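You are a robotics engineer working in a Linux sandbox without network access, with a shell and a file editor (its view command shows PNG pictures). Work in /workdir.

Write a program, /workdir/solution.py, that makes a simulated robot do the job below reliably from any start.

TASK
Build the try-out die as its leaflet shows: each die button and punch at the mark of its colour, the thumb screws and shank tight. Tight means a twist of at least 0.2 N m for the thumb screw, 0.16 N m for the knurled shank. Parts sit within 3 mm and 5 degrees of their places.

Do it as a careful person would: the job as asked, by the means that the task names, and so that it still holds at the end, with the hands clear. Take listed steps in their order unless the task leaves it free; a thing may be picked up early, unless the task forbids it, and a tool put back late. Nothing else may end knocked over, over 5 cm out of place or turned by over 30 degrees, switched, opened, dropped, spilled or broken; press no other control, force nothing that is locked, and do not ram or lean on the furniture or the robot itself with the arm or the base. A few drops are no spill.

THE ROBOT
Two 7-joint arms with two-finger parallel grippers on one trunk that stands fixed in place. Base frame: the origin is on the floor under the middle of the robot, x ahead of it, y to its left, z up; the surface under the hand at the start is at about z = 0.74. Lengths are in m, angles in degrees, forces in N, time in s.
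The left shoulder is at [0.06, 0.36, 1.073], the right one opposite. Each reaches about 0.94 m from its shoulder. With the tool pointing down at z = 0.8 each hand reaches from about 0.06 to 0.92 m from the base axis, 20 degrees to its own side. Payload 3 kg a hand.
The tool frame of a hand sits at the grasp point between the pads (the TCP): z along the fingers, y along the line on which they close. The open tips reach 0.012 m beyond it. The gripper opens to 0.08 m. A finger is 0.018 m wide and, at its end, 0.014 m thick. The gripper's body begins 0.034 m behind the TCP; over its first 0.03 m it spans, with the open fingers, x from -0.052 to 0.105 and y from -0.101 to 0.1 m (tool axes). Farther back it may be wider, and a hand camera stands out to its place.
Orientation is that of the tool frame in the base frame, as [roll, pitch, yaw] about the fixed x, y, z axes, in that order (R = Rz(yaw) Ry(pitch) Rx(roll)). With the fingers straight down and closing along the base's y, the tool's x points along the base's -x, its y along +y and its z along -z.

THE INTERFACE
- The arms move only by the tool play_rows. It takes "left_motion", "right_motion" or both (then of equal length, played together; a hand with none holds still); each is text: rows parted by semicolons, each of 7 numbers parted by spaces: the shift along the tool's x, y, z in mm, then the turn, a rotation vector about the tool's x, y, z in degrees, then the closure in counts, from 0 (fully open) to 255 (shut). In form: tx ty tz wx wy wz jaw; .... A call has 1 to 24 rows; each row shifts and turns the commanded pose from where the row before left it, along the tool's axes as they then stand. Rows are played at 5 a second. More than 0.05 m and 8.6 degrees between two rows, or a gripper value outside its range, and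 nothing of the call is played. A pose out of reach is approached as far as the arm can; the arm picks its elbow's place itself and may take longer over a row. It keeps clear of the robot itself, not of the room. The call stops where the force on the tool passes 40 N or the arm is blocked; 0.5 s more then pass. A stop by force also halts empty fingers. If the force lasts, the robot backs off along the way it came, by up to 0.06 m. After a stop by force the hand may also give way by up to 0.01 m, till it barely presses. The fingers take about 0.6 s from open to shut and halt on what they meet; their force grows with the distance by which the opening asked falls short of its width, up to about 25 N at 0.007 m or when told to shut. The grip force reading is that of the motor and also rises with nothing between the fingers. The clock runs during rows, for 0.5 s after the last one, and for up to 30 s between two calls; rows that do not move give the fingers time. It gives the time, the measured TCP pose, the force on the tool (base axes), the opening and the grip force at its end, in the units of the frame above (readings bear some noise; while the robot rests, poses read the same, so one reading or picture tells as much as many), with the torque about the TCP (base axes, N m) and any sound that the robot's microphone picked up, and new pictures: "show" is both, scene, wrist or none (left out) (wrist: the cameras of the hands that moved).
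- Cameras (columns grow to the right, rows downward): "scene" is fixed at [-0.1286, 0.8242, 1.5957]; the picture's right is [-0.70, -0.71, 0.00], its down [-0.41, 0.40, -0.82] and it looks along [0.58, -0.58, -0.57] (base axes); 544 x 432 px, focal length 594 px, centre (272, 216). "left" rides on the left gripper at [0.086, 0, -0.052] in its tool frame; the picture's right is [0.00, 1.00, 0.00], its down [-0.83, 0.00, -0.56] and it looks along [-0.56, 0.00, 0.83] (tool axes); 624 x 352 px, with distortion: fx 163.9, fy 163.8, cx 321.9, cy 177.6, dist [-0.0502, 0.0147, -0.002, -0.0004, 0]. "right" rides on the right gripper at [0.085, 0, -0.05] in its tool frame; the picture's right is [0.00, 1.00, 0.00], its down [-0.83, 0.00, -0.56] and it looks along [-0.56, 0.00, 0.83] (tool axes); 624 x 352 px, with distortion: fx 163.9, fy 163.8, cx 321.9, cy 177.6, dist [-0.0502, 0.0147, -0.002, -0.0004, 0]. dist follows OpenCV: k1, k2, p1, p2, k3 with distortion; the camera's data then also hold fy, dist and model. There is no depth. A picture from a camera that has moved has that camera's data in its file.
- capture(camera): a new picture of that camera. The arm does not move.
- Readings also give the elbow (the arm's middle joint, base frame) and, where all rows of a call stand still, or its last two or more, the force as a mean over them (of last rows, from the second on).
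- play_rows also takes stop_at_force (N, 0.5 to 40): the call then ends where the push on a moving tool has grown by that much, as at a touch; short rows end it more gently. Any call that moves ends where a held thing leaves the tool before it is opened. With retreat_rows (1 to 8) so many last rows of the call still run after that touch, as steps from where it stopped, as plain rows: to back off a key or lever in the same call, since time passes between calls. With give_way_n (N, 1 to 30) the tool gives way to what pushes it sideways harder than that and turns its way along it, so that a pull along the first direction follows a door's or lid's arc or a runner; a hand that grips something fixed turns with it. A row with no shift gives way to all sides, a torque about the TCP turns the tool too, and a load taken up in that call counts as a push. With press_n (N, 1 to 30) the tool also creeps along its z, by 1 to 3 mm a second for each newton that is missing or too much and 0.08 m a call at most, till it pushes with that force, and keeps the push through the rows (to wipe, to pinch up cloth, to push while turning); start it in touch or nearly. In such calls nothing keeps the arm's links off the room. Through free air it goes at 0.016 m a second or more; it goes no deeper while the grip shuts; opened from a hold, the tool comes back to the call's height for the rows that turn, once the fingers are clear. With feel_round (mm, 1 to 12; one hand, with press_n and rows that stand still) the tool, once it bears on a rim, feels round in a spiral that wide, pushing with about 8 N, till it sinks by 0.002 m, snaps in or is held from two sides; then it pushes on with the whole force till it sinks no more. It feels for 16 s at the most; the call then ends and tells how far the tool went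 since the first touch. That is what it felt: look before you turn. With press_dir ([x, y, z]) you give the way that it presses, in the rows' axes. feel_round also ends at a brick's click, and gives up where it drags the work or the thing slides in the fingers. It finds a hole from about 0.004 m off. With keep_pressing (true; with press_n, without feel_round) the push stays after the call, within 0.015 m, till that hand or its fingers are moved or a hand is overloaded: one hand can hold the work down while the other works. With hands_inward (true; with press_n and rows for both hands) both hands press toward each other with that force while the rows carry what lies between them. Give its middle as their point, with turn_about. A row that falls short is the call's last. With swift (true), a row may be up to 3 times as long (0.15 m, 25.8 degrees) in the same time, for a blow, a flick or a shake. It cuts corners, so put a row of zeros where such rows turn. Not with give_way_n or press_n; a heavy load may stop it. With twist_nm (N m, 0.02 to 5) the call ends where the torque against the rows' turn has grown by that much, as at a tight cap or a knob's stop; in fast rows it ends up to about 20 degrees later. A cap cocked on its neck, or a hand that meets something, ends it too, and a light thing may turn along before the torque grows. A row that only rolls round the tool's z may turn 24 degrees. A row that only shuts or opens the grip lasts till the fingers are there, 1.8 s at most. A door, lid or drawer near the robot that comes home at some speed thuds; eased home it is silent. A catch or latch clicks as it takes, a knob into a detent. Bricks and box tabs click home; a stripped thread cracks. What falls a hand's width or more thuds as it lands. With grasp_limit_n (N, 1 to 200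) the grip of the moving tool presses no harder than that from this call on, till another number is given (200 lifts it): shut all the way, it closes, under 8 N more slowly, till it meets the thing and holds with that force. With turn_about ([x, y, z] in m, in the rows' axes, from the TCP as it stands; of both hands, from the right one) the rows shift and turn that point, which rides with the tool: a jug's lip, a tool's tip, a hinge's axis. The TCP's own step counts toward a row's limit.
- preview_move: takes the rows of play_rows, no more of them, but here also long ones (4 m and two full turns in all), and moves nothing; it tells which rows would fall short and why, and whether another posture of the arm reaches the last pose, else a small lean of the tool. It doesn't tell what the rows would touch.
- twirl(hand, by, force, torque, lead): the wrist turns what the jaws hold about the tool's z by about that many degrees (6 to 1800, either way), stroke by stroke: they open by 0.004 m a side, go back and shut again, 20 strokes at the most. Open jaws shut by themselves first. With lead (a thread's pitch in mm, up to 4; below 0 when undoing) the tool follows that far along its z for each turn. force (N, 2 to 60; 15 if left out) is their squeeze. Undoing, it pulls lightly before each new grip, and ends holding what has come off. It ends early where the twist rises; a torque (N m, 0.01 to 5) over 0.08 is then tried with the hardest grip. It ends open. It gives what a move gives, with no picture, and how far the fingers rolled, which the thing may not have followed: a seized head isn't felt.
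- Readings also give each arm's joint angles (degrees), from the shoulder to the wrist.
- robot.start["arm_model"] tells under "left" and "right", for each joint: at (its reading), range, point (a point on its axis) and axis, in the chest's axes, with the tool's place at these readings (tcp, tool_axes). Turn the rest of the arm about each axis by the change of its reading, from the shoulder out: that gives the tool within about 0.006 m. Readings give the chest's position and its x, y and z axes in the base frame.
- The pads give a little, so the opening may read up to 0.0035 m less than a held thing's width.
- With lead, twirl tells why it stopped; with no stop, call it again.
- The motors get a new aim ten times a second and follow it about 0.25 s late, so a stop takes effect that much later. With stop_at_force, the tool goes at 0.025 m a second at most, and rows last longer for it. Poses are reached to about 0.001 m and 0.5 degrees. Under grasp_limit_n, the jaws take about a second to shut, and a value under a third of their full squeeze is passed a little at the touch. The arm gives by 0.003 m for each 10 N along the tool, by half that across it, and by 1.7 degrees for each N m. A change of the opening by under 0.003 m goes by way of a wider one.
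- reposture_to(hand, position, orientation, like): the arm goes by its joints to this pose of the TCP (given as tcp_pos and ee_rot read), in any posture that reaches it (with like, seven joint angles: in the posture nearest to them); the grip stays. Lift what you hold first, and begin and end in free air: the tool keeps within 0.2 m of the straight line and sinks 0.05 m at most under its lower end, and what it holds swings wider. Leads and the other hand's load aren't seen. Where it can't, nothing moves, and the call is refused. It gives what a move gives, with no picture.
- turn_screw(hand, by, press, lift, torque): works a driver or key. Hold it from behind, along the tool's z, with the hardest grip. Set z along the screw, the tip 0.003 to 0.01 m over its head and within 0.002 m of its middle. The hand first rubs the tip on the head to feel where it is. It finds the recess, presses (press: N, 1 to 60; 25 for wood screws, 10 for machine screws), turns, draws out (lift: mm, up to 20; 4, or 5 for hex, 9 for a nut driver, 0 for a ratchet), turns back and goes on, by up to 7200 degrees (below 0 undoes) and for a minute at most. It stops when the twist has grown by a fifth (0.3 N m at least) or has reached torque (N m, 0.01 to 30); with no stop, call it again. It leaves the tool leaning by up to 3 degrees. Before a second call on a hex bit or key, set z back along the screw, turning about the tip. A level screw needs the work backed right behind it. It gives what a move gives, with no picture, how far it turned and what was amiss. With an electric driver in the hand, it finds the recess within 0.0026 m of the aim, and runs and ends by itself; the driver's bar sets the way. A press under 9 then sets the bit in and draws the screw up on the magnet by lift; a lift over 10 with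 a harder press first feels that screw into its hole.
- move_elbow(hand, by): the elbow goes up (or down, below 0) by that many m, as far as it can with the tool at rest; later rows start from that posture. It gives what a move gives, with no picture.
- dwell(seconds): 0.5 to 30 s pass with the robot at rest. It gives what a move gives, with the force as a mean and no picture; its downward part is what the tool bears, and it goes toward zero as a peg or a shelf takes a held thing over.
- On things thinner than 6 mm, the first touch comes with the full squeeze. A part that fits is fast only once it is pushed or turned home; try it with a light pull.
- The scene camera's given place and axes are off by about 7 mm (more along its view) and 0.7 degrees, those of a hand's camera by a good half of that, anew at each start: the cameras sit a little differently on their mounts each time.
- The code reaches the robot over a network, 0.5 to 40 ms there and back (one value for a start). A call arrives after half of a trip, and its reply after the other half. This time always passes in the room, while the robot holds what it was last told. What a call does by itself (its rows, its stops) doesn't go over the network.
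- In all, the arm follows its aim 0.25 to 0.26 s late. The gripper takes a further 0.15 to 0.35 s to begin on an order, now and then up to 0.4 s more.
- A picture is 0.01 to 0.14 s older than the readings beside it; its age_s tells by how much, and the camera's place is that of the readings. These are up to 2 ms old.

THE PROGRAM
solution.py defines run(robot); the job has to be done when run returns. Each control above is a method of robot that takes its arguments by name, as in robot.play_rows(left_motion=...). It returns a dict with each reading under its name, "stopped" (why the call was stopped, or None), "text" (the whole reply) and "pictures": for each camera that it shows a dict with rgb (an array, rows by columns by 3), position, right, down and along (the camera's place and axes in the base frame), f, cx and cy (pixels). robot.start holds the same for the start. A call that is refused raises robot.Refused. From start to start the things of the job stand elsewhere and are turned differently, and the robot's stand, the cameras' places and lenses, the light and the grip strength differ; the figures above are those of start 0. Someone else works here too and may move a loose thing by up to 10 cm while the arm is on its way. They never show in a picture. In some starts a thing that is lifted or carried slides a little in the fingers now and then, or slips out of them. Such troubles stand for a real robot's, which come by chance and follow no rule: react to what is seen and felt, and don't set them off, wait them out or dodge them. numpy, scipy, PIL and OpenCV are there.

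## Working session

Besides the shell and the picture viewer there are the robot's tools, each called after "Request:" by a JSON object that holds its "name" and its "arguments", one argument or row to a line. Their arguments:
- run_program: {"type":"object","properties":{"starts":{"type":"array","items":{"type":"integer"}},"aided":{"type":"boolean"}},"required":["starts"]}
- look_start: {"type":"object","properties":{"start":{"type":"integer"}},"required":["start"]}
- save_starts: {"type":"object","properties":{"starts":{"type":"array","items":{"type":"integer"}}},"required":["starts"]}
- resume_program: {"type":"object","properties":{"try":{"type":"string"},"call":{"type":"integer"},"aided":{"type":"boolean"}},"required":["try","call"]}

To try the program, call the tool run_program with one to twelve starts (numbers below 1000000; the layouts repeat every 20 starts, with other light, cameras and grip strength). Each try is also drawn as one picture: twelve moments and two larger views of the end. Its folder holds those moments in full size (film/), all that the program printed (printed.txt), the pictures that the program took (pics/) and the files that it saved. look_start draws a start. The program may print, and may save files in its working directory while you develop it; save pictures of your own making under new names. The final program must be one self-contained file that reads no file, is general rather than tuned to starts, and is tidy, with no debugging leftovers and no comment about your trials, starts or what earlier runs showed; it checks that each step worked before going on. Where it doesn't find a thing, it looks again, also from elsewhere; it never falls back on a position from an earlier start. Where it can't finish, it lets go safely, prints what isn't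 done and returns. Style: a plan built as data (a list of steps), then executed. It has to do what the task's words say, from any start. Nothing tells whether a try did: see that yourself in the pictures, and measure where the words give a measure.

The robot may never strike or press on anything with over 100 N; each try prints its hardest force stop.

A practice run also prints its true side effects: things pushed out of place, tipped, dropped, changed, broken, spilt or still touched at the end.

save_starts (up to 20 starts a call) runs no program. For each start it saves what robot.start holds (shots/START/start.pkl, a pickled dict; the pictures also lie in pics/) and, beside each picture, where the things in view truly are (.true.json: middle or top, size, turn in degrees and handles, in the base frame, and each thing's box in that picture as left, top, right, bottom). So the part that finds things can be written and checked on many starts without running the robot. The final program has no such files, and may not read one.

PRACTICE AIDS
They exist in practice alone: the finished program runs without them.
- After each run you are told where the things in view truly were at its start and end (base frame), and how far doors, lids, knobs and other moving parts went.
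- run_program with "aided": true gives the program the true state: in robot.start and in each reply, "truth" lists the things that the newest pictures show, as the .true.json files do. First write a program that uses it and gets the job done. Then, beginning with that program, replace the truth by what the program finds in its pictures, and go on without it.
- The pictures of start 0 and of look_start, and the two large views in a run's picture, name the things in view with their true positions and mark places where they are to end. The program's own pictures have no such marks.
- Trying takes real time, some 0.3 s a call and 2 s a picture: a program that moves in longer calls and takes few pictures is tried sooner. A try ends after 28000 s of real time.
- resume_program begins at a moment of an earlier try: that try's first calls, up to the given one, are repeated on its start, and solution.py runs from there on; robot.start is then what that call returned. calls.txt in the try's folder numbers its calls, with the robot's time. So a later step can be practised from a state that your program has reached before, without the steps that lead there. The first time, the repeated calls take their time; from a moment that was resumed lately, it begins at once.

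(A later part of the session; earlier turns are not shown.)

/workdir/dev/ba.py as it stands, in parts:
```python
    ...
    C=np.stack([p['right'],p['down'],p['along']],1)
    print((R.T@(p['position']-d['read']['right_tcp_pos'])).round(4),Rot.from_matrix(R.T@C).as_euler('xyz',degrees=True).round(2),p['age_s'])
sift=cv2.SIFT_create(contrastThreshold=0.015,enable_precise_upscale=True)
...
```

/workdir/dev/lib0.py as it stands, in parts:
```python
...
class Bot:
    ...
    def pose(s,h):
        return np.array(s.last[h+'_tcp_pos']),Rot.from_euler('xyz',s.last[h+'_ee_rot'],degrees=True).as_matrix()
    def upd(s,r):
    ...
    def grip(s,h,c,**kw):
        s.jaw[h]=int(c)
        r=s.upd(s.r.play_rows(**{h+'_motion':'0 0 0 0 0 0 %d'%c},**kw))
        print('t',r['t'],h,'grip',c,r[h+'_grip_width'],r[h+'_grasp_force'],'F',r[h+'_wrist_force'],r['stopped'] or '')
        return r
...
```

```bash
cd /workdir; mkdir -p src; cat > src/10_geometry.py <<'E'
import itertools

import cv2
import numpy as np
from scipy import ndimage
from scipy.spatial.transform import Rotation

MM = 0.001
UP = np.array([0.0, 0.0, 1.0])


# ------------------------------------------------------------------ geometry

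def frame(position=(0, 0, 0), axes=None):
    """A pose as a 4 x 4 matrix."""
    pose = np.eye(4)
    pose[:3, 3] = position
    if axes is not None:
        pose[:3, :3] = axes
    return pose


def turn(axis, degrees):
    """A pose that only turns, about "x", "y" or "z"."""
    i, j = {"x": (1, 2), "y": (2, 0), "z": (0, 1)}[axis]
    cos, sin = np.cos(np.radians(degrees)), np.sin(np.radians(degrees))
    pose = np.eye(4)
    pose[i, i], pose[i, j], pose[j, i], pose[j, j] = cos, -sin, sin, cos
    return pose


def inverse(pose):
    return frame(-pose[:3, :3].T @ pose[:3, 3], pose[:3, :3].T)


def apply(pose, points):
    return np.asarray(points) @ pose[:3, :3].T + pose[:3, 3]


def shifted(pose, by):
    return frame(pose[:3, 3] + by, pose[:3, :3])


def nudged(pose, step):
    """The pose shifted by step[:3] and turned in place by step[3:], both in base axes."""
    return frame(pose[:3, 3] + step[:3], cv2.Rodrigues(np.asarray(step[3:], float))[0] @ pose[:3, :3])


def step_between(start, end):
    """The step for which nudged(start, step) is end."""
    rotation = Rotation.from_matrix(end[:3, :3] @ start[:3, :3].T)
    return np.r_[end[:3, 3] - start[:3, 3], rotation.as_rotvec()]


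def norm(vectors):
    return np.sqrt(np.sum(np.square(vectors), axis=-1))


def unit(vectors):
    return vectors / np.maximum(norm(vectors), 1e-12)[..., None]


def heading(vector):
    return np.degrees(np.arctan2(vector[1], vector[0]))


def angle_between(a, b):
    return np.degrees(np.arccos(np.clip(unit(a) @ unit(b), -1, 1)))


def wrapped(degrees, period=360):
    return (degrees + period / 2) % period - period / 2


def line_samples(a, b, spacing, count=None):
    """Points inside a segment, each with its direction."""
    a, b = np.array(a, float), np.array(b, float)
    count = count or max(1, round(norm(b - a) / spacing))
    points = a + np.outer((np.arange(count) + 0.5) / count, b - a)
    return np.c_[points, np.tile(unit(b - a), (count, 1))]


def circle_samples(x, y, z, radius, count=20):
    """Points on a level circle, each with its tangent."""
    a = np.arange(count) * 2 * np.pi / count
    return np.c_[x + radius * np.cos(a), y + radius * np.sin(a), z + 0 * a, -np.sin(a), np.cos(a), 0 * a]


class Shape:
    """A rigid body of boxes and upright cylinders, with hole rims and marks on it. Given in mm.

    boxes and marks: (x0, x1, y0, y1, z0, z1); rounds: (x, y, z0, z1, radius); rims: (x, y, z, radius).
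    """

    def __init__(self, boxes=(), rounds=(), rims=(), marks=(), spacing=4.0):
        self.boxes = np.reshape(boxes, (-1, 3, 2)) * MM
        self.rounds = np.reshape(rounds, (-1, 5)) * MM
        self.spacing = spacing * MM
        edges = [circle_samples(*rim) for rim in np.reshape(rims, (-1, 4)) * MM]
        edges += [circle_samples(x, y, z, r) for x, y, z0, z1, r in self.rounds for z in (z0, z1)]
        for box in [*self.boxes, *(np.reshape(marks, (-1, 3, 2)) * MM)]:
            for a, b in itertools.combinations(sorted(set(itertools.product(*box))), 2):
                if np.count_nonzero(np.subtract(a, b)) == 1:
                    edges.append(line_samples(a, b, self.spacing))
        self.edges = np.vstack(edges)
        low, high = self.edges[:, :3].min(0), self.edges[:, :3].max(0)
        self.middle, self.size, self.reach = (low + high) / 2, high - low, norm(high - low) / 2

    def hit(self, eye, rays, grow=0.0):
        """At which multiple of each ray from the eye the body is first met (inf: never)."""
        rays = np.where(np.abs(rays) < 1e-9, 1e-9, rays)
        first = np.full(len(rays), np.inf)
        for box in self.boxes:
            a, b = (box[:, 0] - grow - eye) / rays, (box[:, 1] + grow - eye) / rays
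            enter, leave = np.minimum(a, b).max(1), np.maximum(a, b).min(1)
            first = np.where((enter < leave) & (leave > 0), np.minimum(first, enter), first)
        flat = rays[:, 0] ** 2 + rays[:, 1] ** 2
        for x, y, z0, z1, radius in self.rounds:
            off = eye[:2] - (x, y)
            near = -(rays[:, :2] @ off) / flat
            half = np.sqrt(np.maximum(near ** 2 - (off @ off - (radius + grow) ** 2) / flat, 0))
            a, b = (z0 - grow - eye[2]) / rays[:, 2], (z1 + grow - eye[2]) / rays[:, 2]
            enter, leave = np.maximum(near - half, np.minimum(a, b)), np.minimum(near + half, np.maximum(a, b))
            first = np.where((enter < leave) & (leave > 0), np.minimum(first, enter), first)
        return first

    def distance(self, points):
        """The distance of each point from the body, below 0 inside."""
        gaps = [np.maximum(box[:, 0] - points, points - box[:, 1]) for box in self.boxes]
        gaps += [np.stack([norm(points[..., :2] - (x, y)) - radius,
                           np.maximum(z0 - points[..., 2], points[..., 2] - z1)], -1)
                 for x, y, z0, z1, radius in self.rounds]
        return np.min([norm(np.maximum(gap, 0)) + np.minimum(gap.max(-1), 0) for gap in gaps], axis=0)

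    def outline(self, eye):
        """The edge points, with tangents, that an eye at this place can see."""
        samples = [self.edges]
        for x, y, z0, z1, radius in self.rounds:
            off = eye[:2] - (x, y)
            if norm(off) > 1.5 * radius:
                for side in (-1, 1):
                    a = np.arctan2(off[1], off[0]) + side * np.arccos(radius / norm(off))
                    foot = (x + radius * np.cos(a), y + radius * np.sin(a))
                    samples.append(line_samples((*foot, z0), (*foot, z1), self.spacing))
        samples = np.vstack(samples)
        return samples[self.hit(eye, samples[:, :3] - eye, -0.05 * MM) > 1]


class Body:
    """A shape at a pose in the base frame."""

    def __init__(self, shape, pose):
        self.shape, self.pose = shape, pose

    @property
    def middle(self):
        return apply(self.pose, self.shape.middle)

    def hit(self, eye, rays, grow=0.0):
        first = np.full(len(rays), np.inf)
        to_middle = self.middle - eye
        near = to_middle @ to_middle - (unit(rays) @ to_middle) ** 2 < (self.shape.reach + 2 * abs(grow)) ** 2
        if near.any():
            first[near] = self.shape.hit(apply(inverse(self.pose), eye), rays[near] @ self.pose[:3, :3], grow)
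        return first

    def distance(self, points):
        return self.shape.distance(apply(inverse(self.pose), points))

    def outline(self, eye):
        samples = self.shape.outline(apply(inverse(self.pose), eye))
        return apply(self.pose, samples[:, :3]), samples[:, 3:] @ self.pose[:3, :3].T
E
cat > dev/meas.py <<'E'
exec(open('/workdir/src/10_geometry.py').read())
import pickle,glob
GAMMA=1.0
class Cam:
    def __init__(s): s.mount=np.eye(4)
def finger_shape(w):
    w=w*500
    return Shape(boxes=[(-11,11,w-2,w+17,-12,13),(-11,11,-w-17,-w+2,-12,13),(-13,13,w,w+30,-40,-8),(-13,13,-w-30,-w,-40,-8),(-34,34,-105,105,-100,-34)])
class View:
    def __init__(s,f,cam,hand,use_tcp=False):
        d=pickle.load(open(f,'rb'));p=d['pic'];s.p=p;s.cam=cam;s.name=f;s.truth=d['truth']
        s.rgb=(p['rgb'].astype('f')/255)**GAMMA;s.rgb/=np.median(s.rgb[:220])
        s.given=frame(p['position'],Rotation.from_matrix(np.stack([p['right'],p['down'],p['along']],1)).as_matrix())
        s.tool=frame(d['read'][hand+'_tcp_pos'],Rotation.from_euler('xyz',d['read'][hand+'_ee_rot'],degrees=True).as_matrix())
        if use_tcp: s.given=s.tool@frame([0.0849,0.0003,-0.0506],Rotation.from_euler('xyz',[-34.22,-0.04,90.09],degrees=True).as_matrix())
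        s.hand=Body(finger_shape(d['read'][hand+'_grip_width']),s.tool)
    @property
    def pose(s): return s.given@s.cam.mount
    def project(s,X):
        p=s.p;d=apply(inverse(s.pose),X);z=np.maximum(d[...,2],1e-3);x=d[...,0]/z;y=d[...,1]/z
        k1,k2,p1,p2,k3=p['dist'];r2=x*x+y*y;k=1+k1*r2+k2*r2*r2
        df,dx,dy=getattr(s.cam,'intr',(0,0,0))
        return np.stack([(x*k+2*p1*x*y+p2*(r2+2*x*x))*(p['f']+df)+p['cx']+dx,(y*k+p1*(r2+2*y*y)+2*p2*x*y)*(p['fy']+df)+p['cy']+dy],-1)
    def sample(s,uv,im=None):
        return cv2.remap(s.rgb if im is None else im,uv[...,0].astype('f'),uv[...,1].astype('f'),cv2.INTER_CUBIC)
    def ray(s,u,v):
        p=s.p;K=np.array([[p['f'],0,p['cx']],[0,p['fy'],p['cy']],[0,0,1]])
        x,y=cv2.undistortPoints(np.array([[[u,v]]],float),K,p['dist'])[0,0];return s.pose[:3,3],s.pose[:3,:3]@[x,y,1]
def matches(v,body,others,L):
    eye=v.pose[:3,3];X,T=body.outline(eye);uv=v.project(X)
    ok=(uv[:,0]>60)&(uv[:,0]<580)&(uv[:,1]>5)&(uv[:,1]<340)
    for o in [v.hand]+others:
        if o is not body: ok&=o.hit(eye,X-eye)>0.995
    X,T,uv=X[ok],T[ok],uv[ok]
    if len(X)==0: return X,uv,uv,np.zeros(0)
    t=unit(v.project(X+T*1e-4)-uv);n=np.c_[-t[:,1],t[:,0]]
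    s=np.arange(-L-1,L+1.01,0.5);prof=v.sample(uv[:,None]+s[None,:,None]*n[:,None])
    g=norm(prof[:,2:]-prof[:,:-2]);s=s[1:-1]
    pk=(g[:,1:-1]>=g[:,2:])&(g[:,1:-1]>g[:,:-2]);k=np.argmax(pk*g[:,1:-1]*np.exp(-(s[1:-1]/L)**2),1)+1;i=np.arange(len(k))
    a,b,c=g[i,k-1],g[i,k],g[i,k+1];off=s[k]+0.25*(a-c)/np.minimum(a-2*b+c,-1e-9)
    w=pk[i,k-1]*b**2/(b**2+0.1**2)
    return X,n,uv+n*np.clip(off,-L-1,L+1)[:,None],w
def fit(bodies,sig,views,cams,Ls,verbose=True,intr=False):
    for L in Ls:
        N=6*len(bodies)+9*len(cams);H=np.diag(np.r_[np.concatenate([1/np.square(s) for s in sig]),np.tile(np.r_[[1e2]*3,[1e2]*3,[1e-3 if intr else 1e12]*3],len(cams))]);rhs=np.zeros(N);rs=[]
        for v in views:
            for bi,b in enumerate(bodies):
                X,n,tg,w=matches(v,b,bodies,L)
                if not len(X): continue
                uv=v.project(X);r=((tg-uv)*n).sum(1)
                g=np.stack([((v.project(X+e*1e-5)-uv)*n).sum(1)/1e-5 for e in np.eye(3)],1)
                J=np.zeros((len(X),N));J[:,6*bi:6*bi+6]=np.c_[g,np.cross(X-b.pose[:3,3],g)]
                if v.cam in cams:
                    k=6*len(bodies)+9*cams.index(v.cam);gc=g@v.pose[:3,:3];J[:,k:k+6]=-np.c_[gc,np.cross(apply(inverse(v.pose),X),gc)]
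                    J[:,k+6]=((uv-(322,178))*n).sum(1)/164;J[:,k+7:k+9]=n
                rs.append(r[w>0.5]);w=w/(1+(r/(0.25*L))**2)
                H+=J.T@(J*w[:,None]);rhs+=J.T@(w*r)
        x=np.linalg.solve(H,rhs)
        for bi,b in enumerate(bodies): b.pose=nudged(b.pose,x[6*bi:6*bi+6])
        for ci,c in enumerate(cams):
            k=6*len(bodies)+9*ci;c.mount=c.mount@nudged(np.eye(4),x[k:k+6]);c.intr=np.add(getattr(c,'intr',(0,0,0)),x[k+6:k+9])
    if verbose:
        print('med res',np.median(abs(np.concatenate(rs))).round(3),[ (b.pose[:3,3]*1000).round(2).tolist()+Rotation.from_matrix(b.pose[:3,:3]).as_euler('xyz',degrees=True).round(2).tolist() for b in bodies])
        for c in cams: print('  mount',(step_between(np.eye(4),c.mount)*np.r_[[1000]*3,[57.3]*3]).round(2),np.round(c.intr,2))
def overlay(v,bodies,sc=3,box=None):
    im=np.clip(v.p['rgb'][...,::-1]/np.percentile(v.p['rgb'][:220],97),0,1)**0.75*255
    im=cv2.resize(im.astype('uint8'),None,fx=sc,fy=sc,interpolation=cv2.INTER_CUBIC);A=[]
    for b in bodies:
        X=matches(v,b,bodies,2)[0]
        for u in (v.project(X)+0.5)*sc-0.5: cv2.circle(im,(int(round(u[0])),int(round(u[1]))),1,(255,0,255),-1);A.append(u)
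    if box: return im[box[1]*sc:box[3]*sc,box[0]*sc:box[2]*sc][::-1,::-1]
    return im[::-1,::-1]
def ortho(v,T,xr,yr,res=0.125,plane='xy',at=0):
    a,b=np.meshgrid(np.arange(*xr,res),np.arange(yr[1],yr[0],-res));c=a*0+at
    X=np.stack({'xy':[a,b,c],'xz':[a,c,b],'yz':[c,a,b]}[plane],-1)*MM
    im=v.sample(v.project(apply(T,X)))[...,::-1];im=(np.clip(im/np.percentile(im,99),0,1)**0.7*255).astype('uint8')
    for t in range(int(np.ceil(xr[0]/5))*5,int(xr[1]),5):
        u=int(round((t-xr[0])/res))
        for q in range(int(np.ceil(yr[0]/5))*5,int(yr[1]),5): cv2.circle(im,(u,int(round((yr[1]-q)/res))),1,(255,0,255) if t%10==0 and q%10==0 else (0,255,255),-1)
        if t%10==0: cv2.putText(im,str(t),(u-8,10),0,0.35,(0,0,255),1)
    for q in range(int(np.ceil(yr[0]/10))*10,int(yr[1]),10): cv2.putText(im,str(q),(0,int((yr[1]-q)/res)+4),0,0.35,(0,0,255),1)
    return im
def grid(ims,cols):
    h=max(i.shape[0] for i in ims);w=max(i.shape[1] for i in ims)
    ims=[np.pad(i,((0,(h if cols>1 else i.shape[0])-i.shape[0]),(0,w-i.shape[1]),(0,0))) for i in ims]
    while len(ims)%cols: ims.append(ims[0]*0)
    return np.vstack([np.hstack(ims[i:i+cols]) for i in range(0,len(ims),cols)])
E
cat > dev/m1.py <<'E'
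exec(open('/workdir/dev/meas.py').read())
for GAMMA in (1.0,2.2):
  for tcp in (True,False):
    c=Cam();c.mount=nudged(np.eye(4),np.r_[2.2e-3,-.8e-3,-12e-3,np.radians([-.5,-.22,-.43])])
    V=[View(f,c,'right',tcp) for f in sorted(glob.glob('runs/004_start0/shoe*.pkl'))]
    shoe=Body(Shape(boxes=[(-100,100,-40,40,0,20)],rounds=[(-75,0,20,101,6),(75,0,20,101,6)]),frame([.613,-.175,.74])@turn('z',69))
    fit([shoe],[[1]*6],V,[c],[6,6,4,4,3,2,2,1.5,1.5,1,1])
    if not tcp and GAMMA==1: cv2.imwrite('view/a.png',grid([ortho(V[5],shoe.pose,(-105,105),(-45,45),at=20),ortho(V[6],shoe.pose,(-105,105),(15,110),plane='xz')],1))
    fit([shoe],[[1]*6],V,[c],[1.5,1.5,1,1],intr=True)
E
python3 dev/m1.py
```

```text
med res 0.321 [[613.32, -175.34, 741.62, -0.01, -0.08, 69.0]]
  mount [  1.59  -0.06 -11.48  -0.3   -0.11  -0.42] [-0. -0. -0.]
med res 0.278 [[613.35, -175.41, 741.85, -0.1, 0.02, 69.07]]
  mount [ 1.52 -0.32 -7.69  0.56 -0.27 -0.51] [-2.8  -0.52 -2.81]
med res 0.313 [[613.65, -175.13, 742.45, -0.0, 0.02, 68.95]]
  mount [  1.81   0.61 -12.23  -0.26  -0.13  -0.4 ] [-0. -0. -0.]
med res 0.279 [[613.72, -175.23, 742.7, -0.13, 0.11, 69.04]]
  mount [ 1.84  0.17 -8.48  0.78 -0.13 -0.52] [-2.7   0.05 -3.45]
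med res 0.287 [[613.11, -175.25, 741.69, 0.07, -0.11, 68.99]]
  mount [  1.42  -0.12 -11.2   -0.3   -0.07  -0.4 ] [-0. -0. -0.]
med res 0.272 [[613.12, -175.34, 741.91, 0.0, -0.02, 69.01]]
  mount [ 1.44 -0.38 -8.63  0.46 -0.33 -0.45] [-1.9  -0.72 -2.51]
med res 0.285 [[613.43, -175.04, 742.5, 0.05, -0.0, 68.93]]
  mount [  1.8    0.57 -11.88  -0.24  -0.13  -0.38] [-0. -0. -0.]
med res 0.264 [[613.47, -175.15, 742.73, -0.05, 0.08, 68.98]]
  mount [ 1.86  0.22 -9.29  0.63 -0.22 -0.47] [-1.9  -0.24 -2.89]
```

View /workdir/view/a.png

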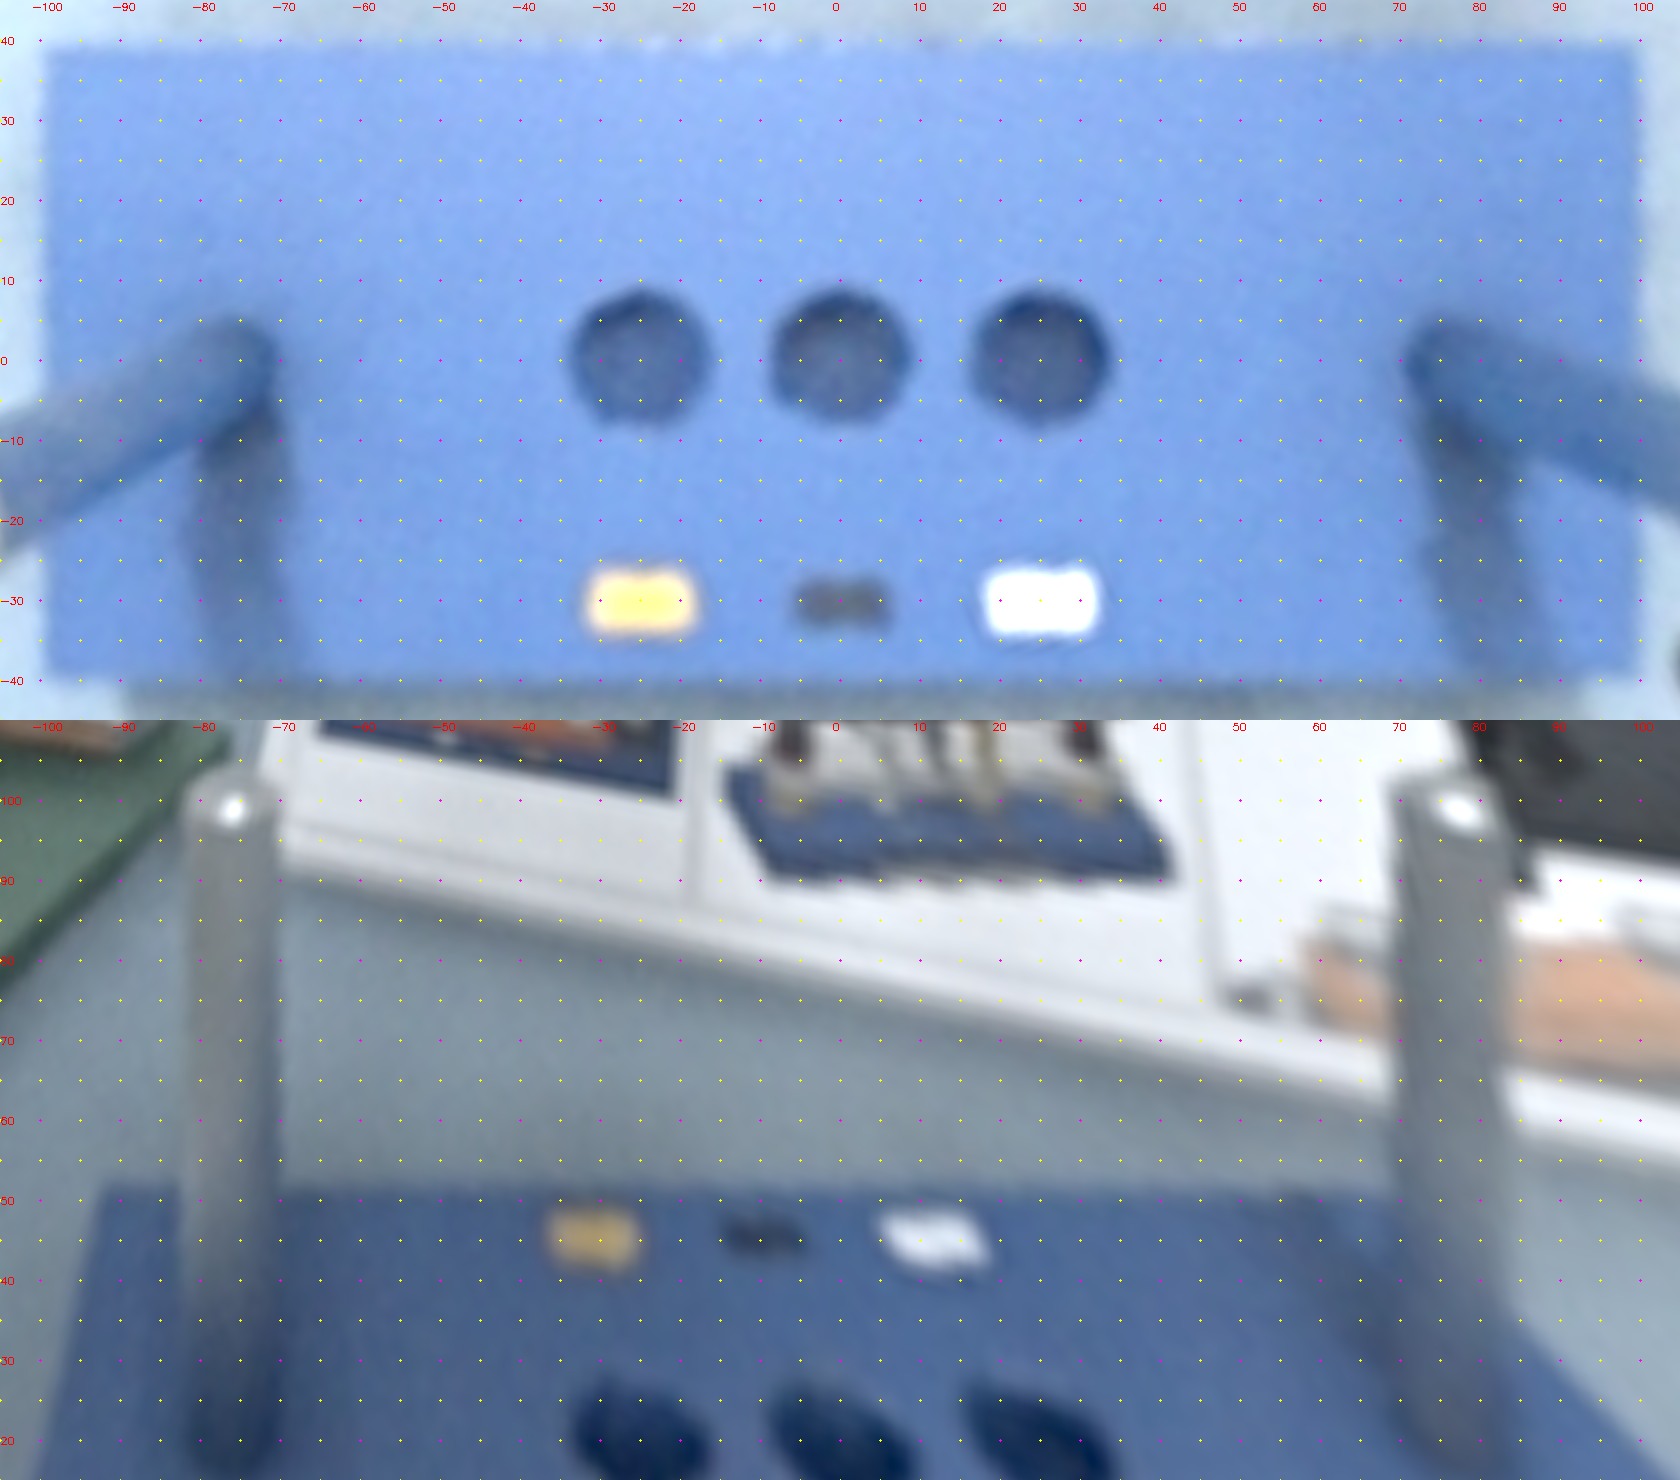

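```bash
cd /workdir; cat >> dev/meas.py <<'E'
from scipy.spatial import cKDTree
def dimfit(makers,P,poses,sig,views,cams,Ls,intr=False,fixed=(),others=[]):
    keys=[k for k in P if k not in fixed];nb=len(makers)
    for L in Ls:
        bodies=[Body(m(P),p) for m,p in zip(makers,poses)]
        pert=[[Body(m({**P,k:P[k]+0.02}),p) for k in keys] for m,p in zip(makers,poses)]
        N=6*nb+9*len(cams)+len(keys);H=np.diag(np.r_[np.concatenate([1/np.square(s) for s in sig]),np.tile(np.r_[[1e2]*3,[1e2]*3,[1e-3 if intr else 1e12]*3],len(cams)),[0.1]*len(keys)]);rhs=np.zeros(N);rs=[]
        for v in views:
            for bi,b in enumerate(bodies):
                X,n,tg,w=matches(v,b,bodies+others,L)
                if not len(X): continue
                uv=v.project(X);r=((tg-uv)*n).sum(1)
                g=np.stack([((v.project(X+e*1e-5)-uv)*n).sum(1)/1e-5 for e in np.eye(3)],1)
                J=np.zeros((len(X),N));J[:,6*bi:6*bi+6]=np.c_[g,np.cross(X-b.pose[:3,3],g)]
                if v.cam in cams:
                    k=6*nb+9*cams.index(v.cam);gc=g@v.pose[:3,:3];J[:,k:k+6]=-np.c_[gc,np.cross(apply(inverse(v.pose),X),gc)]
                    J[:,k+6]=((uv-(322,178))*n).sum(1)/164;J[:,k+7:k+9]=n
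                for ki,pb in enumerate(pert[bi]):
                    if pb.shape.edges.shape==b.shape.edges.shape and np.array_equal(pb.shape.edges,b.shape.edges): continue
                    Y=pb.outline(v.pose[:3,3])[0];d,i=cKDTree(Y).query(X);J[:,N-len(keys)+ki]=((Y[i]-X)*g).sum(1)/0.02*(d<1e-4)
                rs.append(r[w>0.5]);w=w/(1+(r/(0.25*L))**2)
                H+=J.T@(J*w[:,None]);rhs+=J.T@(w*r)
        x=np.linalg.solve(H,rhs)
        for bi in range(nb): poses[bi]=nudged(poses[bi],x[6*bi:6*bi+6])
        for ci,c in enumerate(cams):
            k=6*nb+9*ci;c.mount=c.mount@nudged(np.eye(4),x[k:k+6]);c.intr=np.add(getattr(c,'intr',(0,0,0)),x[k+6:k+9])
        for ki,k in enumerate(keys): P[k]+=x[N-len(keys)+ki]
    print('med res',np.median(abs(np.concatenate(rs))).round(3),[ (p[:3,3]*1000).round(2).tolist()+Rotation.from_matrix(p[:3,:3]).as_euler('xyz',degrees=True).round(2).tolist() for p in poses])
    print('  ',{k:round(float(v),2) for k,v in P.items()})
    for c in cams: print('  mount',(step_between(np.eye(4),c.mount)*np.r_[[1000]*3,[57.3]*3]).round(2),np.round(c.intr,2))
    return [Body(m(P),p) for m,p in zip(makers,poses)]
E
cat > dev/m2.py <<'E'
exec(open('/workdir/dev/meas.py').read())
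def shoe(P): return Shape(boxes=[(-100,100,-40,40,0,P['h'])],rounds=[(-P['xa'],0,P['h'],P['top'],P['ra']),(P['xb'],0,P['h'],P['top'],P['rb'])],rims=[(k*P['hx'],0,P['h'],P['hr']) for k in(-1,0,1)],marks=[(k*25-P['mw'],k*25+P['mw'],P['m0'],P['m1'],P['h']+.1,P['h']+.1) for k in(-1,0,1)])
def pp(P): return Shape(boxes=[(-90,90,-20,20,0,12)],rims=[(-P['pxa'],0,12,P['pra']),(P['pxb'],0,12,P['prb'])]+[(k*25,0,12,P['pr%d'%k]) for k in(-1,0,1)]+[(k*P['sx'],0,12,P['sr']) for k in(-1,1)])
def gp(P): return Shape(boxes=[(-90,90,-20,20,0,10)],rims=[(-P['gxa'],0,10,P['gra']),(P['gxb'],0,10,P['grb'])]+[(k*25,0,10,P['gr%d'%k]) for k in(-1,0,1)],marks=[(k*25-P['gw'],k*25+P['gw'],P['g0'],P['g1'],10.1,10.1) for k in(-1,0)])
def tp(P): return Shape(boxes=[(-62,62,-20,20,0,P['th'])],rounds=[(0,0,P['th'],P['tt'],P['tr'])],rims=[(k*P['tx'],0,P['th'],P['thr']) for k in(-1,1)])
for GAMMA,tcp in ((2.2,True),(1.0,False),(2.2,False)):
    c=Cam();c.mount=nudged(np.eye(4),np.r_[2.2e-3,-.8e-3,-12e-3,np.radians([-.5,-.22,-.43])])
    V=[View(f,c,'right',tcp) for f in sorted(glob.glob('runs/004_start0/shoe*.pkl'))+sorted(glob.glob('runs/004_start0/pl*.pkl'))]
    P=dict(h=22,xa=76,xb=76,ra=6,rb=6,top=101,hx=25,hr=8.5,mw=6,m0=-33,m1=-27,pxa=76,pxb=76,pra=7,prb=7,sx=49,sr=4,gxa=76,gxb=76,gra=7,grb=7,gw=6,g0=-19,g1=-13,th=16,tt=25,tr=4,tx=49,thr=4,**{'pr-1':7,'pr0':7,'pr1':7,'gr-1':4,'gr0':5,'gr1':6})
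    poses=[frame([.613,-.175,.74])@turn('z',69)]+[frame([x,y,.762])@turn('z',-90) for x,y in((.613,-.442),(.757,-.443),(.685,-.443))]
    B=dimfit([shoe,pp,gp,tp],P,poses,[[1]*6]*4,V,[c],[3,3,2,2,1.5,1.5,1,1,1,1])
cv2.imwrite('view/a.png',grid([ortho(V[12],B[1].pose,(-95,95),(-22,22),at=12),ortho(V[18],B[2].pose,(-95,95),(-22,22),at=10),ortho(V[15],B[3].pose,(-95,95),(-22,22),at=16)],1))
dimfit([shoe,pp,gp,tp],P,poses,[[1]*6]*4,V,[c],[1.5,1,1,1,1],intr=True)
E
python3 dev/m2.py
```

```text
med res 0.234 [[613.0, -175.23, 741.34, 0.11, 0.06, 69.0], [613.62, -442.09, 762.05, 0.46, 0.08, -90.13], [757.5, -442.83, 761.89, -0.42, 0.03, -90.02], [685.4, -442.55, 762.92, -0.55, 0.05, -90.01]]
   {'h': 20.44, 'xa': 76.0, 'xb': 76.1, 'ra': 5.97, 'rb': 5.95, 'top': 100.92, 'hx': 25.02, 'hr': 8.95, 'mw': 5.98, 'm0': -33.17, 'm1': -27.09, 'pxa': 76.01, 'pxb': 75.27, 'pra': 7.33, 'prb': 6.6, 'sx': 48.12, 'sr': 4.25, 'gxa': 76.03, 'gxb': 76.13, 'gra': 7.01, 'grb': 7.06, 'gw': 6.11, 'g0': -20.27, 'g1': -11.62, 'th': 14.92, 'tt': 24.07, 'tr': 3.39, 'tx': 48.16, 'thr': 4.09, 'pr-1': 6.93, 'pr0': 6.77, 'pr1': 6.83, 'gr-1': 3.89, 'gr0': 4.86, 'gr1': 5.96}
  mount [  1.87  -1.17 -11.94  -0.53  -0.17  -0.46] [-0. -0. -0.]
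med res 0.245 [[613.52, -175.04, 742.98, 0.03, 0.17, 68.97], [613.86, -441.93, 762.45, 0.08, 0.17, -90.14], [757.9, -442.56, 762.37, 0.54, -0.05, -90.08], [686.0, -442.19, 762.97, 0.67, -0.05, -90.09]]
   {'h': 19.17, 'xa': 76.05, 'xb': 76.05, 'ra': 5.86, 'rb': 5.8, 'top': 99.62, 'hx': 25.02, 'hr': 8.42, 'mw': 6.24, 'm0': -33.32, 'm1': -26.72, 'pxa': 76.32, 'pxb': 75.69, 'pra': 6.87, 'prb': 6.37, 'sx': 48.12, 'sr': 3.89, 'gxa': 75.91, 'gxb': 75.99, 'gra': 6.25, 'grb': 6.35, 'gw': 5.85, 'g0': -20.18, 'g1': -11.75, 'th': 15.58, 'tt': 24.82, 'tr': 3.69, 'tx': 48.12, 'thr': 3.75, 'pr-1': 6.56, 'pr0': 6.46, 'pr1': 6.37, 'gr-1': 3.4, 'gr0': 4.43, 'gr1': 5.36}
  mount [  2.09  -0.68 -12.24  -0.5   -0.19  -0.46] [-0. -0. -0.]
med res 0.22 [[613.31, -175.02, 741.59, 0.08, 0.14, 68.98], [613.99, -441.91, 762.47, 0.6, 0.04, -90.16], [757.85, -442.51, 762.29, -0.44, 0.03, -90.04], [685.75, -442.3, 763.29, -0.58, 0.06, -90.05]]
   {'h': 20.69, 'xa': 75.95, 'xb': 75.99, 'ra': 5.97, 'rb': 5.96, 'top': 101.36, 'hx': 25.0, 'hr': 8.92, 'mw': 5.96, 'm0': -33.14, 'm1': -27.08, 'pxa': 76.08, 'pxb': 75.3, 'pra': 7.36, 'prb': 6.59, 'sx': 48.07, 'sr': 4.29, 'gxa': 76.03, 'gxb': 76.16, 'gra': 7.0, 'grb': 7.14, 'gw': 6.12, 'g0': -20.2, 'g1': -11.6, 'th': 14.94, 'tt': 23.87, 'tr': 3.46, 'tx': 48.22, 'thr': 4.13, 'pr-1': 6.95, 'pr0': 6.82, 'pr1': 6.84, 'gr-1': 3.91, 'gr0': 4.89, 'gr1': 5.93}
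  mount [  2.    -0.64 -12.18  -0.47  -0.16  -0.47] [ 0. -0. -0.]
med res 0.202 [[613.34, -174.98, 742.86, 0.07, 0.1, 68.99], [613.89, -442.0, 762.48, 0.52, 0.02, -90.19], [757.77, -442.59, 762.39, -0.47, 0.06, -90.04], [685.69, -442.38, 763.34, -0.55, 0.06, -90.07]]
   {'h': 19.5, 'xa': 75.94, 'xb': 75.92, 'ra': 5.98, 'rb': 5.95, 'top': 100.11, 'hx': 24.99, 'hr': 8.92, 'mw': 5.97, 'm0': -33.17, 'm1': -27.11, 'pxa': 76.1, 'pxb': 75.26, 'pra': 7.4, 'prb': 6.61, 'sx': 48.07, 'sr': 4.32, 'gxa': 76.05, 'gxb': 76.02, 'gra': 7.07, 'grb': 7.15, 'gw': 6.14, 'g0': -20.22, 'g1': -11.66, 'th': 14.92, 'tt': 23.83, 'tr': 3.47, 'tx': 48.18, 'thr': 4.15, 'pr-1': 6.98, 'pr0': 6.91, 'pr1': 6.87, 'gr-1': 3.94, 'gr0': 4.93, 'gr1': 5.97}
  mount [  1.7   -0.84 -12.15  -0.38  -0.21  -0.44] [ 0.02 -0.38 -0.45]
```

View /workdir/view/a.png

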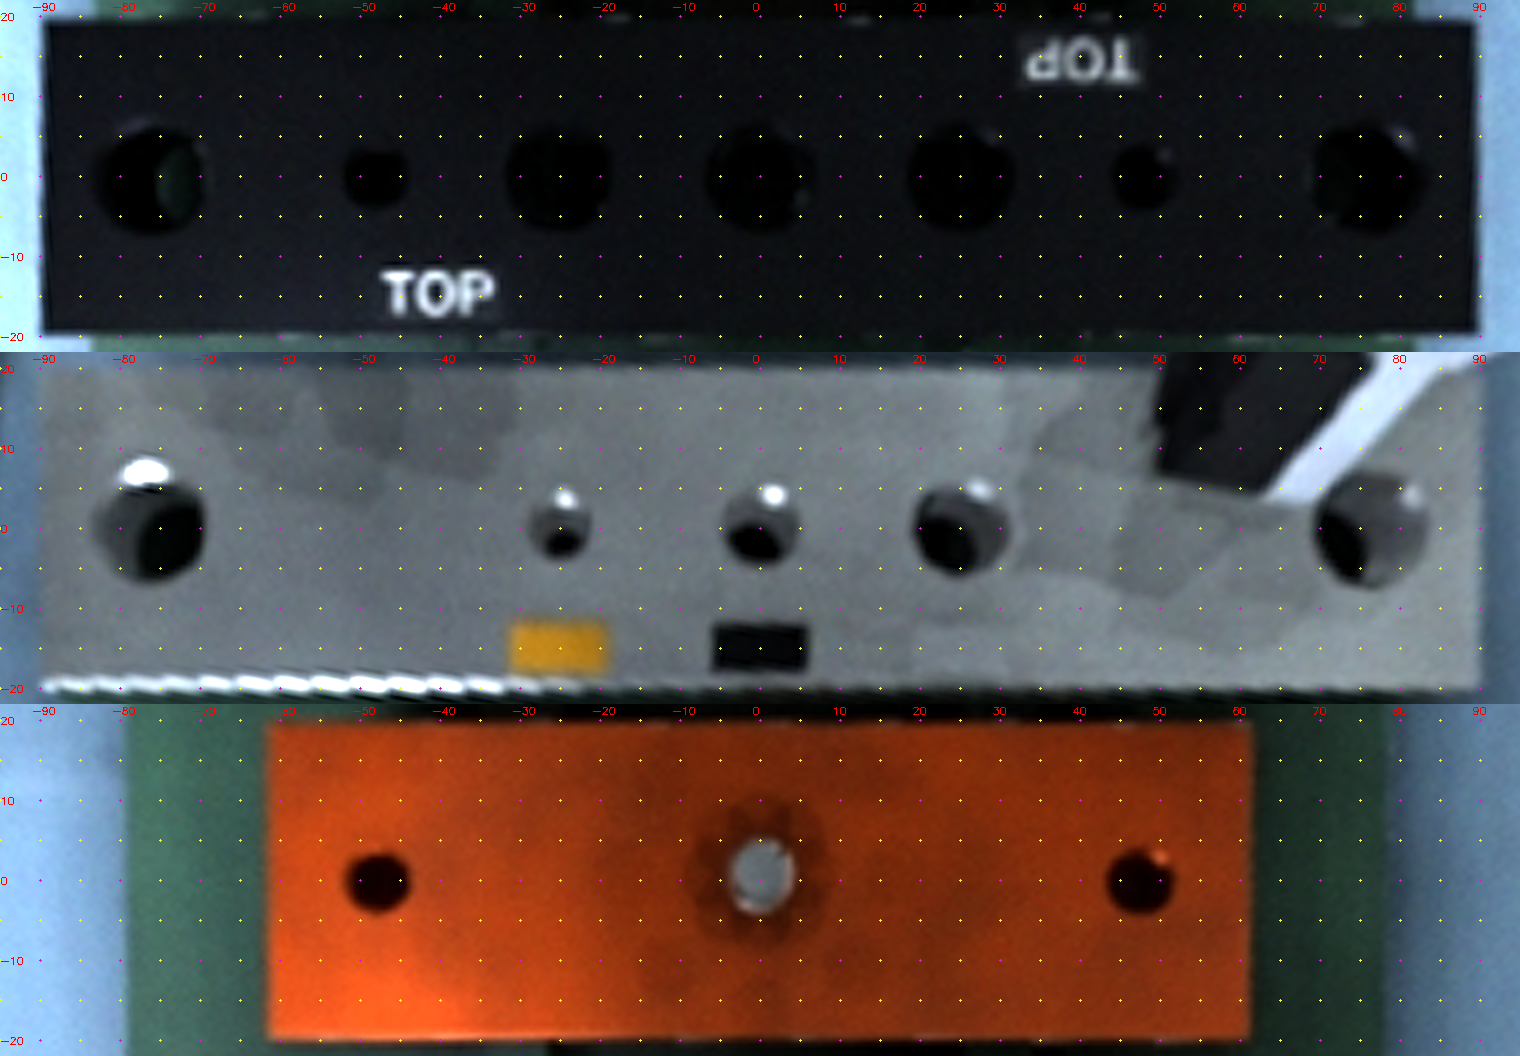

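```bash
cd /workdir; cat > dev/m3.py <<'E'
exec(open('/workdir/dev/m2.py').read().split('for GAMMA')[0])
GAMMA=2.2
P=dict(h=22,xa=76,xb=76,ra=6,rb=6,top=102.5,hx=25,hr=8.9,mw=6,m0=-33,m1=-27)
for al in (-1,-0.5,0,0.5,1,1.5):
    c=Cam();c.mount=nudged(np.eye(4),np.r_[2.2e-3,-.8e-3,-12e-3,np.radians([-.5,-.22,-.43])])
    fs=sorted(glob.glob('runs/004_start0/shoe*.pkl'))
    V=[View(f,c,'right') for f in fs]
    for v,f in zip(V,fs): v.given=nudged(v.given,al*step_between(v.given,View(f,c,'right',True).given))
    print(al,end=' ');b=Body(shoe(P),frame([.613,-.175,.74])@turn('z',69));fit([b],[[1]*6],V,[c],[2,2,1.5,1,1,1])
E
python3 dev/m3.py; sed "s#^fs=.*#fs=sorted(glob.glob('runs/004_start0/tray*.pkl'))#; s/right_/left_/g" dev/ba.py > dev/ba2.py; python3 dev/ba2.py | tail -7
cat > dev/m4.py <<'E'
exec(open('/workdir/dev/meas.py').read())
GAMMA=2.2
c=Cam()
V=[View(f,c,'left') for f in sorted(glob.glob('runs/004_start0/tray*.pkl'))]
GAMMA=1
V=[View(f,c,'left') for f in sorted(glob.glob('runs/004_start0/tray*.pkl'))]
T=frame([.65,.25,.74])
cv2.imwrite('view/a.png',grid([ortho(V[0],T,(-130,130),(-150,150),0.4,at=z) for z in (12,66)],2))
E
python3 dev/m4.py
```

```text
-1 med res 0.24 [[613.66, -174.81, 741.13, 0.03, 0.22, 69.11]]
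  mount [  2.18   0.09 -13.    -0.41  -0.14  -0.62] [-0. -0. -0.]
-0.5 med res 0.22 [[613.5, -174.91, 740.8, 0.05, 0.18, 69.12]]
  mount [  2.03  -0.23 -12.76  -0.44  -0.13  -0.61] [-0. -0. -0.]
0 med res 0.205 [[613.34, -175.0, 740.45, 0.07, 0.14, 69.12]]
  mount [  1.85  -0.55 -12.48  -0.47  -0.11  -0.58] [-0. -0. -0.]
0.5 med res 0.203 [[613.19, -175.1, 740.11, 0.09, 0.1, 69.13]]
  mount [  1.66  -0.81 -12.22  -0.49  -0.08  -0.57] [-0. -0. -0.]
1 med res 0.208 [[613.04, -175.2, 739.78, 0.1, 0.05, 69.13]]
  mount [  1.48  -1.08 -11.98  -0.51  -0.06  -0.55] [-0. -0. -0.]
1.5 med res 0.221 [[612.89, -175.29, 739.45, 0.12, -0.01, 69.13]]
  mount [  1.3   -1.42 -11.73  -0.54  -0.04  -0.52] [-0. -0. -0.]
[ 0.0872  0.0004 -0.0516] [-34.23  -0.12  90.05] 0.109
423
[-3.22  0.78  5.55 -0.43 -0.16 -0.2 ] 0.105 161 52.72869234921749
[-3.14  0.89  6.01 -0.38 -0.14 -0.21 -0.39] 0.109 161 52.72172888889128
[-2.73  0.65  5.44 -0.29 -0.13 -0.18  0.01  0.58 -0.49] 0.092 159 52.70319796418948
[-2.77  0.35  5.2   0.15 -0.59 -0.03  0.41 -0.03 -1.76 -0.15 -0.3   0.05
 -0.18 -0.31] 0.088 162 52.58767712613007
```

View /workdir/view/a.png

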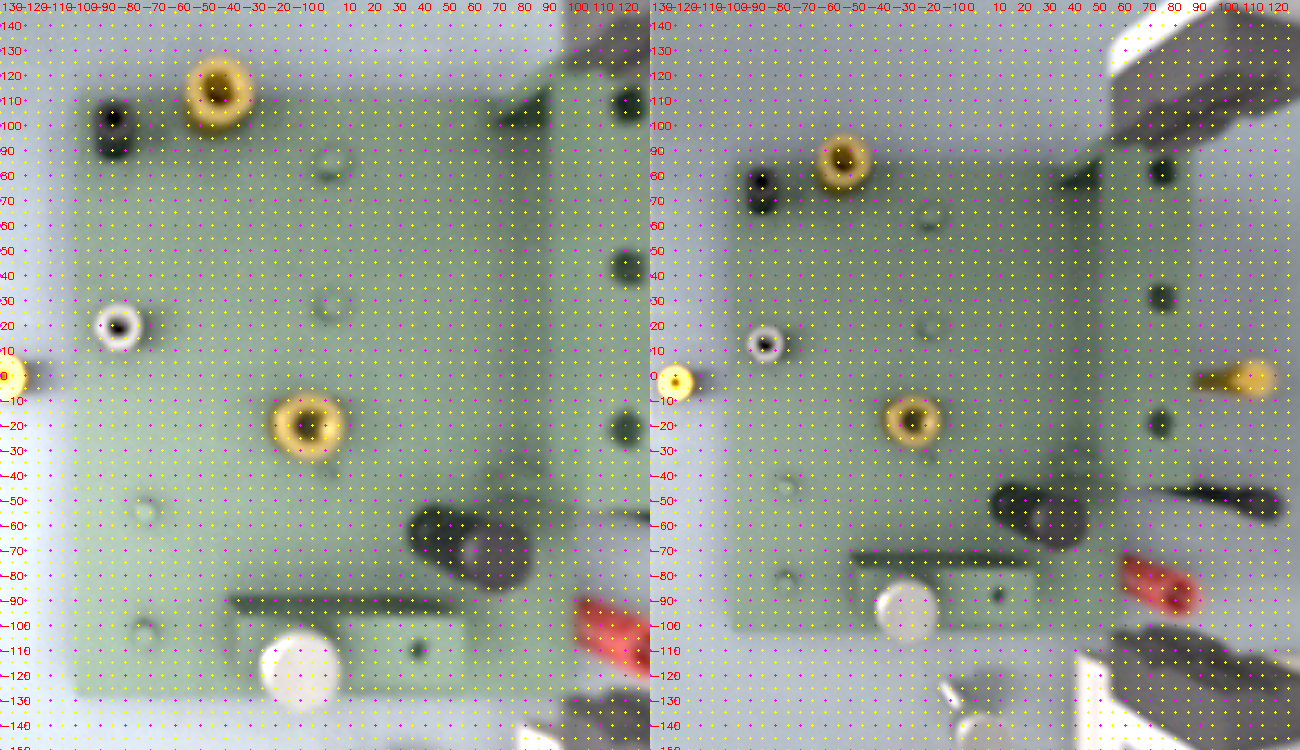

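```bash
cd /workdir; cat > dev/m4.py <<'E'
exec(open('/workdir/dev/meas.py').read())
GAMMA=2.2
c=Cam();c.mount=nudged(np.eye(4),np.r_[-3.2e-3,.8e-3,5.5e-3,np.radians([-.43,-.16,-.2])])
V=[View(f,c,'left') for f in sorted(glob.glob('runs/004_start0/tray*.pkl'))][:-1]
def tray(P):
    g=type('G',(),P)
    return Shape(boxes=[(g.x0,g.x1,g.y0,g.y1,0,12),(g.r0,g.r1,g.ry0,g.ry1,g.rz0,g.rz1),(g.r0,g.r1,g.ry0,g.ry0+g.leg,12,g.rz0),(g.r0,g.r1,g.ry1-g.leg,g.ry1,12,g.rz0),(g.b0,g.b1,g.by0,g.by1,12,g.bz)],
      rims=[(g.hx,g.hy+k*50,g.rz1,g.hr) for k in(-1,0,1)]+[(g.sx,g.sy,g.bz,g.sr)],rounds=[(P['px%d'%i],P['py%d'%i],12,g.ph,P['pr%d'%i]) for i in range(5)])
def screw(P): return Shape(rounds=[(0,0,0,P['s1'],P['sr1']),(0,0,P['s1'],P['s2'],P['sr2']),(0,0,P['s2'],42,P['sr3'])],spacing=2)
def shank(P): return Shape(rounds=[(0,0,0,P['kh'],P['kr'])],spacing=2)
def punch(n): return lambda P: Shape(rounds=[(0,0,0,P['p1'],P[n+'r']),(0,0,P['p1'],P['p2'],P['pb']),(0,0,P['p2'],59,P['phd'])],spacing=2)
def ring(n,h): return lambda P: Shape(rounds=[(0,0,0,h,P[n+'o'])],rims=[(0,0,h,P[n+'i'])],spacing=2)
P=dict(x0=-100,x1=100,y0=-120,y1=120,r0=63,r1=87,ry0=-32,ry1=112,rz0=52,rz1=66,leg=10,b0=-40,b1=40,by0=-102,by1=-78,bz=38,hx=75,hy=40,hr=6,sx=24,sy=-90,sr=4,ph=17,px0=0,py0=95,pr0=4,px1=0,py1=37,pr1=4,px2=0,py2=-25,pr2=2.5,px3=-72,py3=-45,pr3=4,px4=-72,py4=-95,pr4=4)
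poses=[frame([.655,.238,.74])]
B=dimfit([tray],P,poses,[[1e-6,1e-6,1,1,1,1]],V,[c],[6,6,5,4,3,3,2,2,1.5,1.5,1,1])
Q=dict(s1=24,s2=32,sr1=3,sr2=6,sr3=12,kh=40,kr=11,p1=12,p2=53,pb=5,phd=7.5,gr=3,br=4,sr=5,gbo=8,gbi=3,bbo=8,bbi=4,sbo=8,sbi=5,co=12,ci=7,spo=11,spi=7)
M=[screw,screw,shank,punch('g'),punch('b'),punch('s'),ring('gb',20),ring('bb',20),ring('sb',20),ring('c',16),ring('sp',30)]
poses=[frame(p) for p in([.631,.148,.754],[.671,.084,.74],[.699,.185,.752],[.773,.246,.74],[.779,.194,.74],[.747,.357,.752],[.528,.245,.74],[.57,.338,.752],[.572,.263,.752],[.643,.227,.752],[.668,.006,.74])]
B2=dimfit(M,Q,poses,[[1,1,1e-6,1e-6,1e-6,1e-6]]*len(M),V,[],[4,3,3,2,2,1.5,1.5,1,1],others=B)
def side(v,b,h):
    T=b.pose@turn('z',heading(b.pose[:3,3]-v.pose[:3,3]));return ortho(v,T,(-17,17),(-6,66),0.125,'yz')
cv2.imwrite('view/a.png',grid([side(V[11],B2[1],42),side(V[12],B2[2],42),side(V[8],B2[3],42),side(V[8],B2[5],42),side(V[11],B2[10],42)],5))
E
python3 dev/m4.py | sed 's/, -\?0.0//g'
```

```text
med res 0.285 [[655.0, 238.0, 738.657, -0.172]]
   {'x0': -99.48, 'x1': 98.69, 'y0': -119.4, 'y1': 119.45, 'r0': 63.14, 'r1': 86.85, 'ry0': -34.66, 'ry1': 114.99, 'rz0': 46.37, 'rz1': 64.13, 'leg': 7.6, 'b0': -39.69, 'b1': 39.77, 'by0': -101.74, 'by1': -78.01, 'bz': 38.3, 'hx': 74.59, 'hy': 40.18, 'hr': 6.62, 'sx': 23.4, 'sy': -89.55, 'sr': 3.89, 'ph': 18.47, 'px0': -1.06, 'py0': 93.99, 'pr0': 0.98, 'px1': -0.76, 'py1': 35.74, 'pr1': 3.24, 'px2': 1.08, 'py2': -26.44, 'pr2': 0.02, 'px3': -72.55, 'py3': -44.79, 'pr3': 4.35, 'px4': -72.44, 'py4': -92.93, 'pr4': 4.15}
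  mount [-2.6   2.27  5.12 -0.32 -0.16 -0.29] [ 0. -0. -0.]
med res 0.394 [[631.0, 148.2, 754.0], [670.3, 84.3, 740.0], [698.75, 184.17, 752.0], [772.83, 246.09, 740.0], [778.81, 194.09, 740.0], [747.47, 357.23, 752.0], [527.99, 245.42, 740.0], [570.23, 338.16, 752.0], [572.15, 263.52, 752.0], [642.6, 227.41, 752.0], [667.37, 6.93, 740.0]]
   {'s1': 23.38, 's2': 31.91, 'sr1': 0.86, 'sr2': 6.4, 'sr3': 12.38, 'kh': 37.61, 'kr': 12.67, 'p1': 14.01, 'p2': 50.56, 'pb': 5.5, 'phd': 7.18, 'gr': 3.01, 'br': 3.68, 'sr': 3.85, 'gbo': 7.78, 'gbi': 2.73, 'bbo': 8.07, 'bbi': 5.7, 'sbo': 7.69, 'sbi': 5.09, 'co': 11.71, 'ci': 7.08, 'spo': 10.44, 'spi': 6.84}
```

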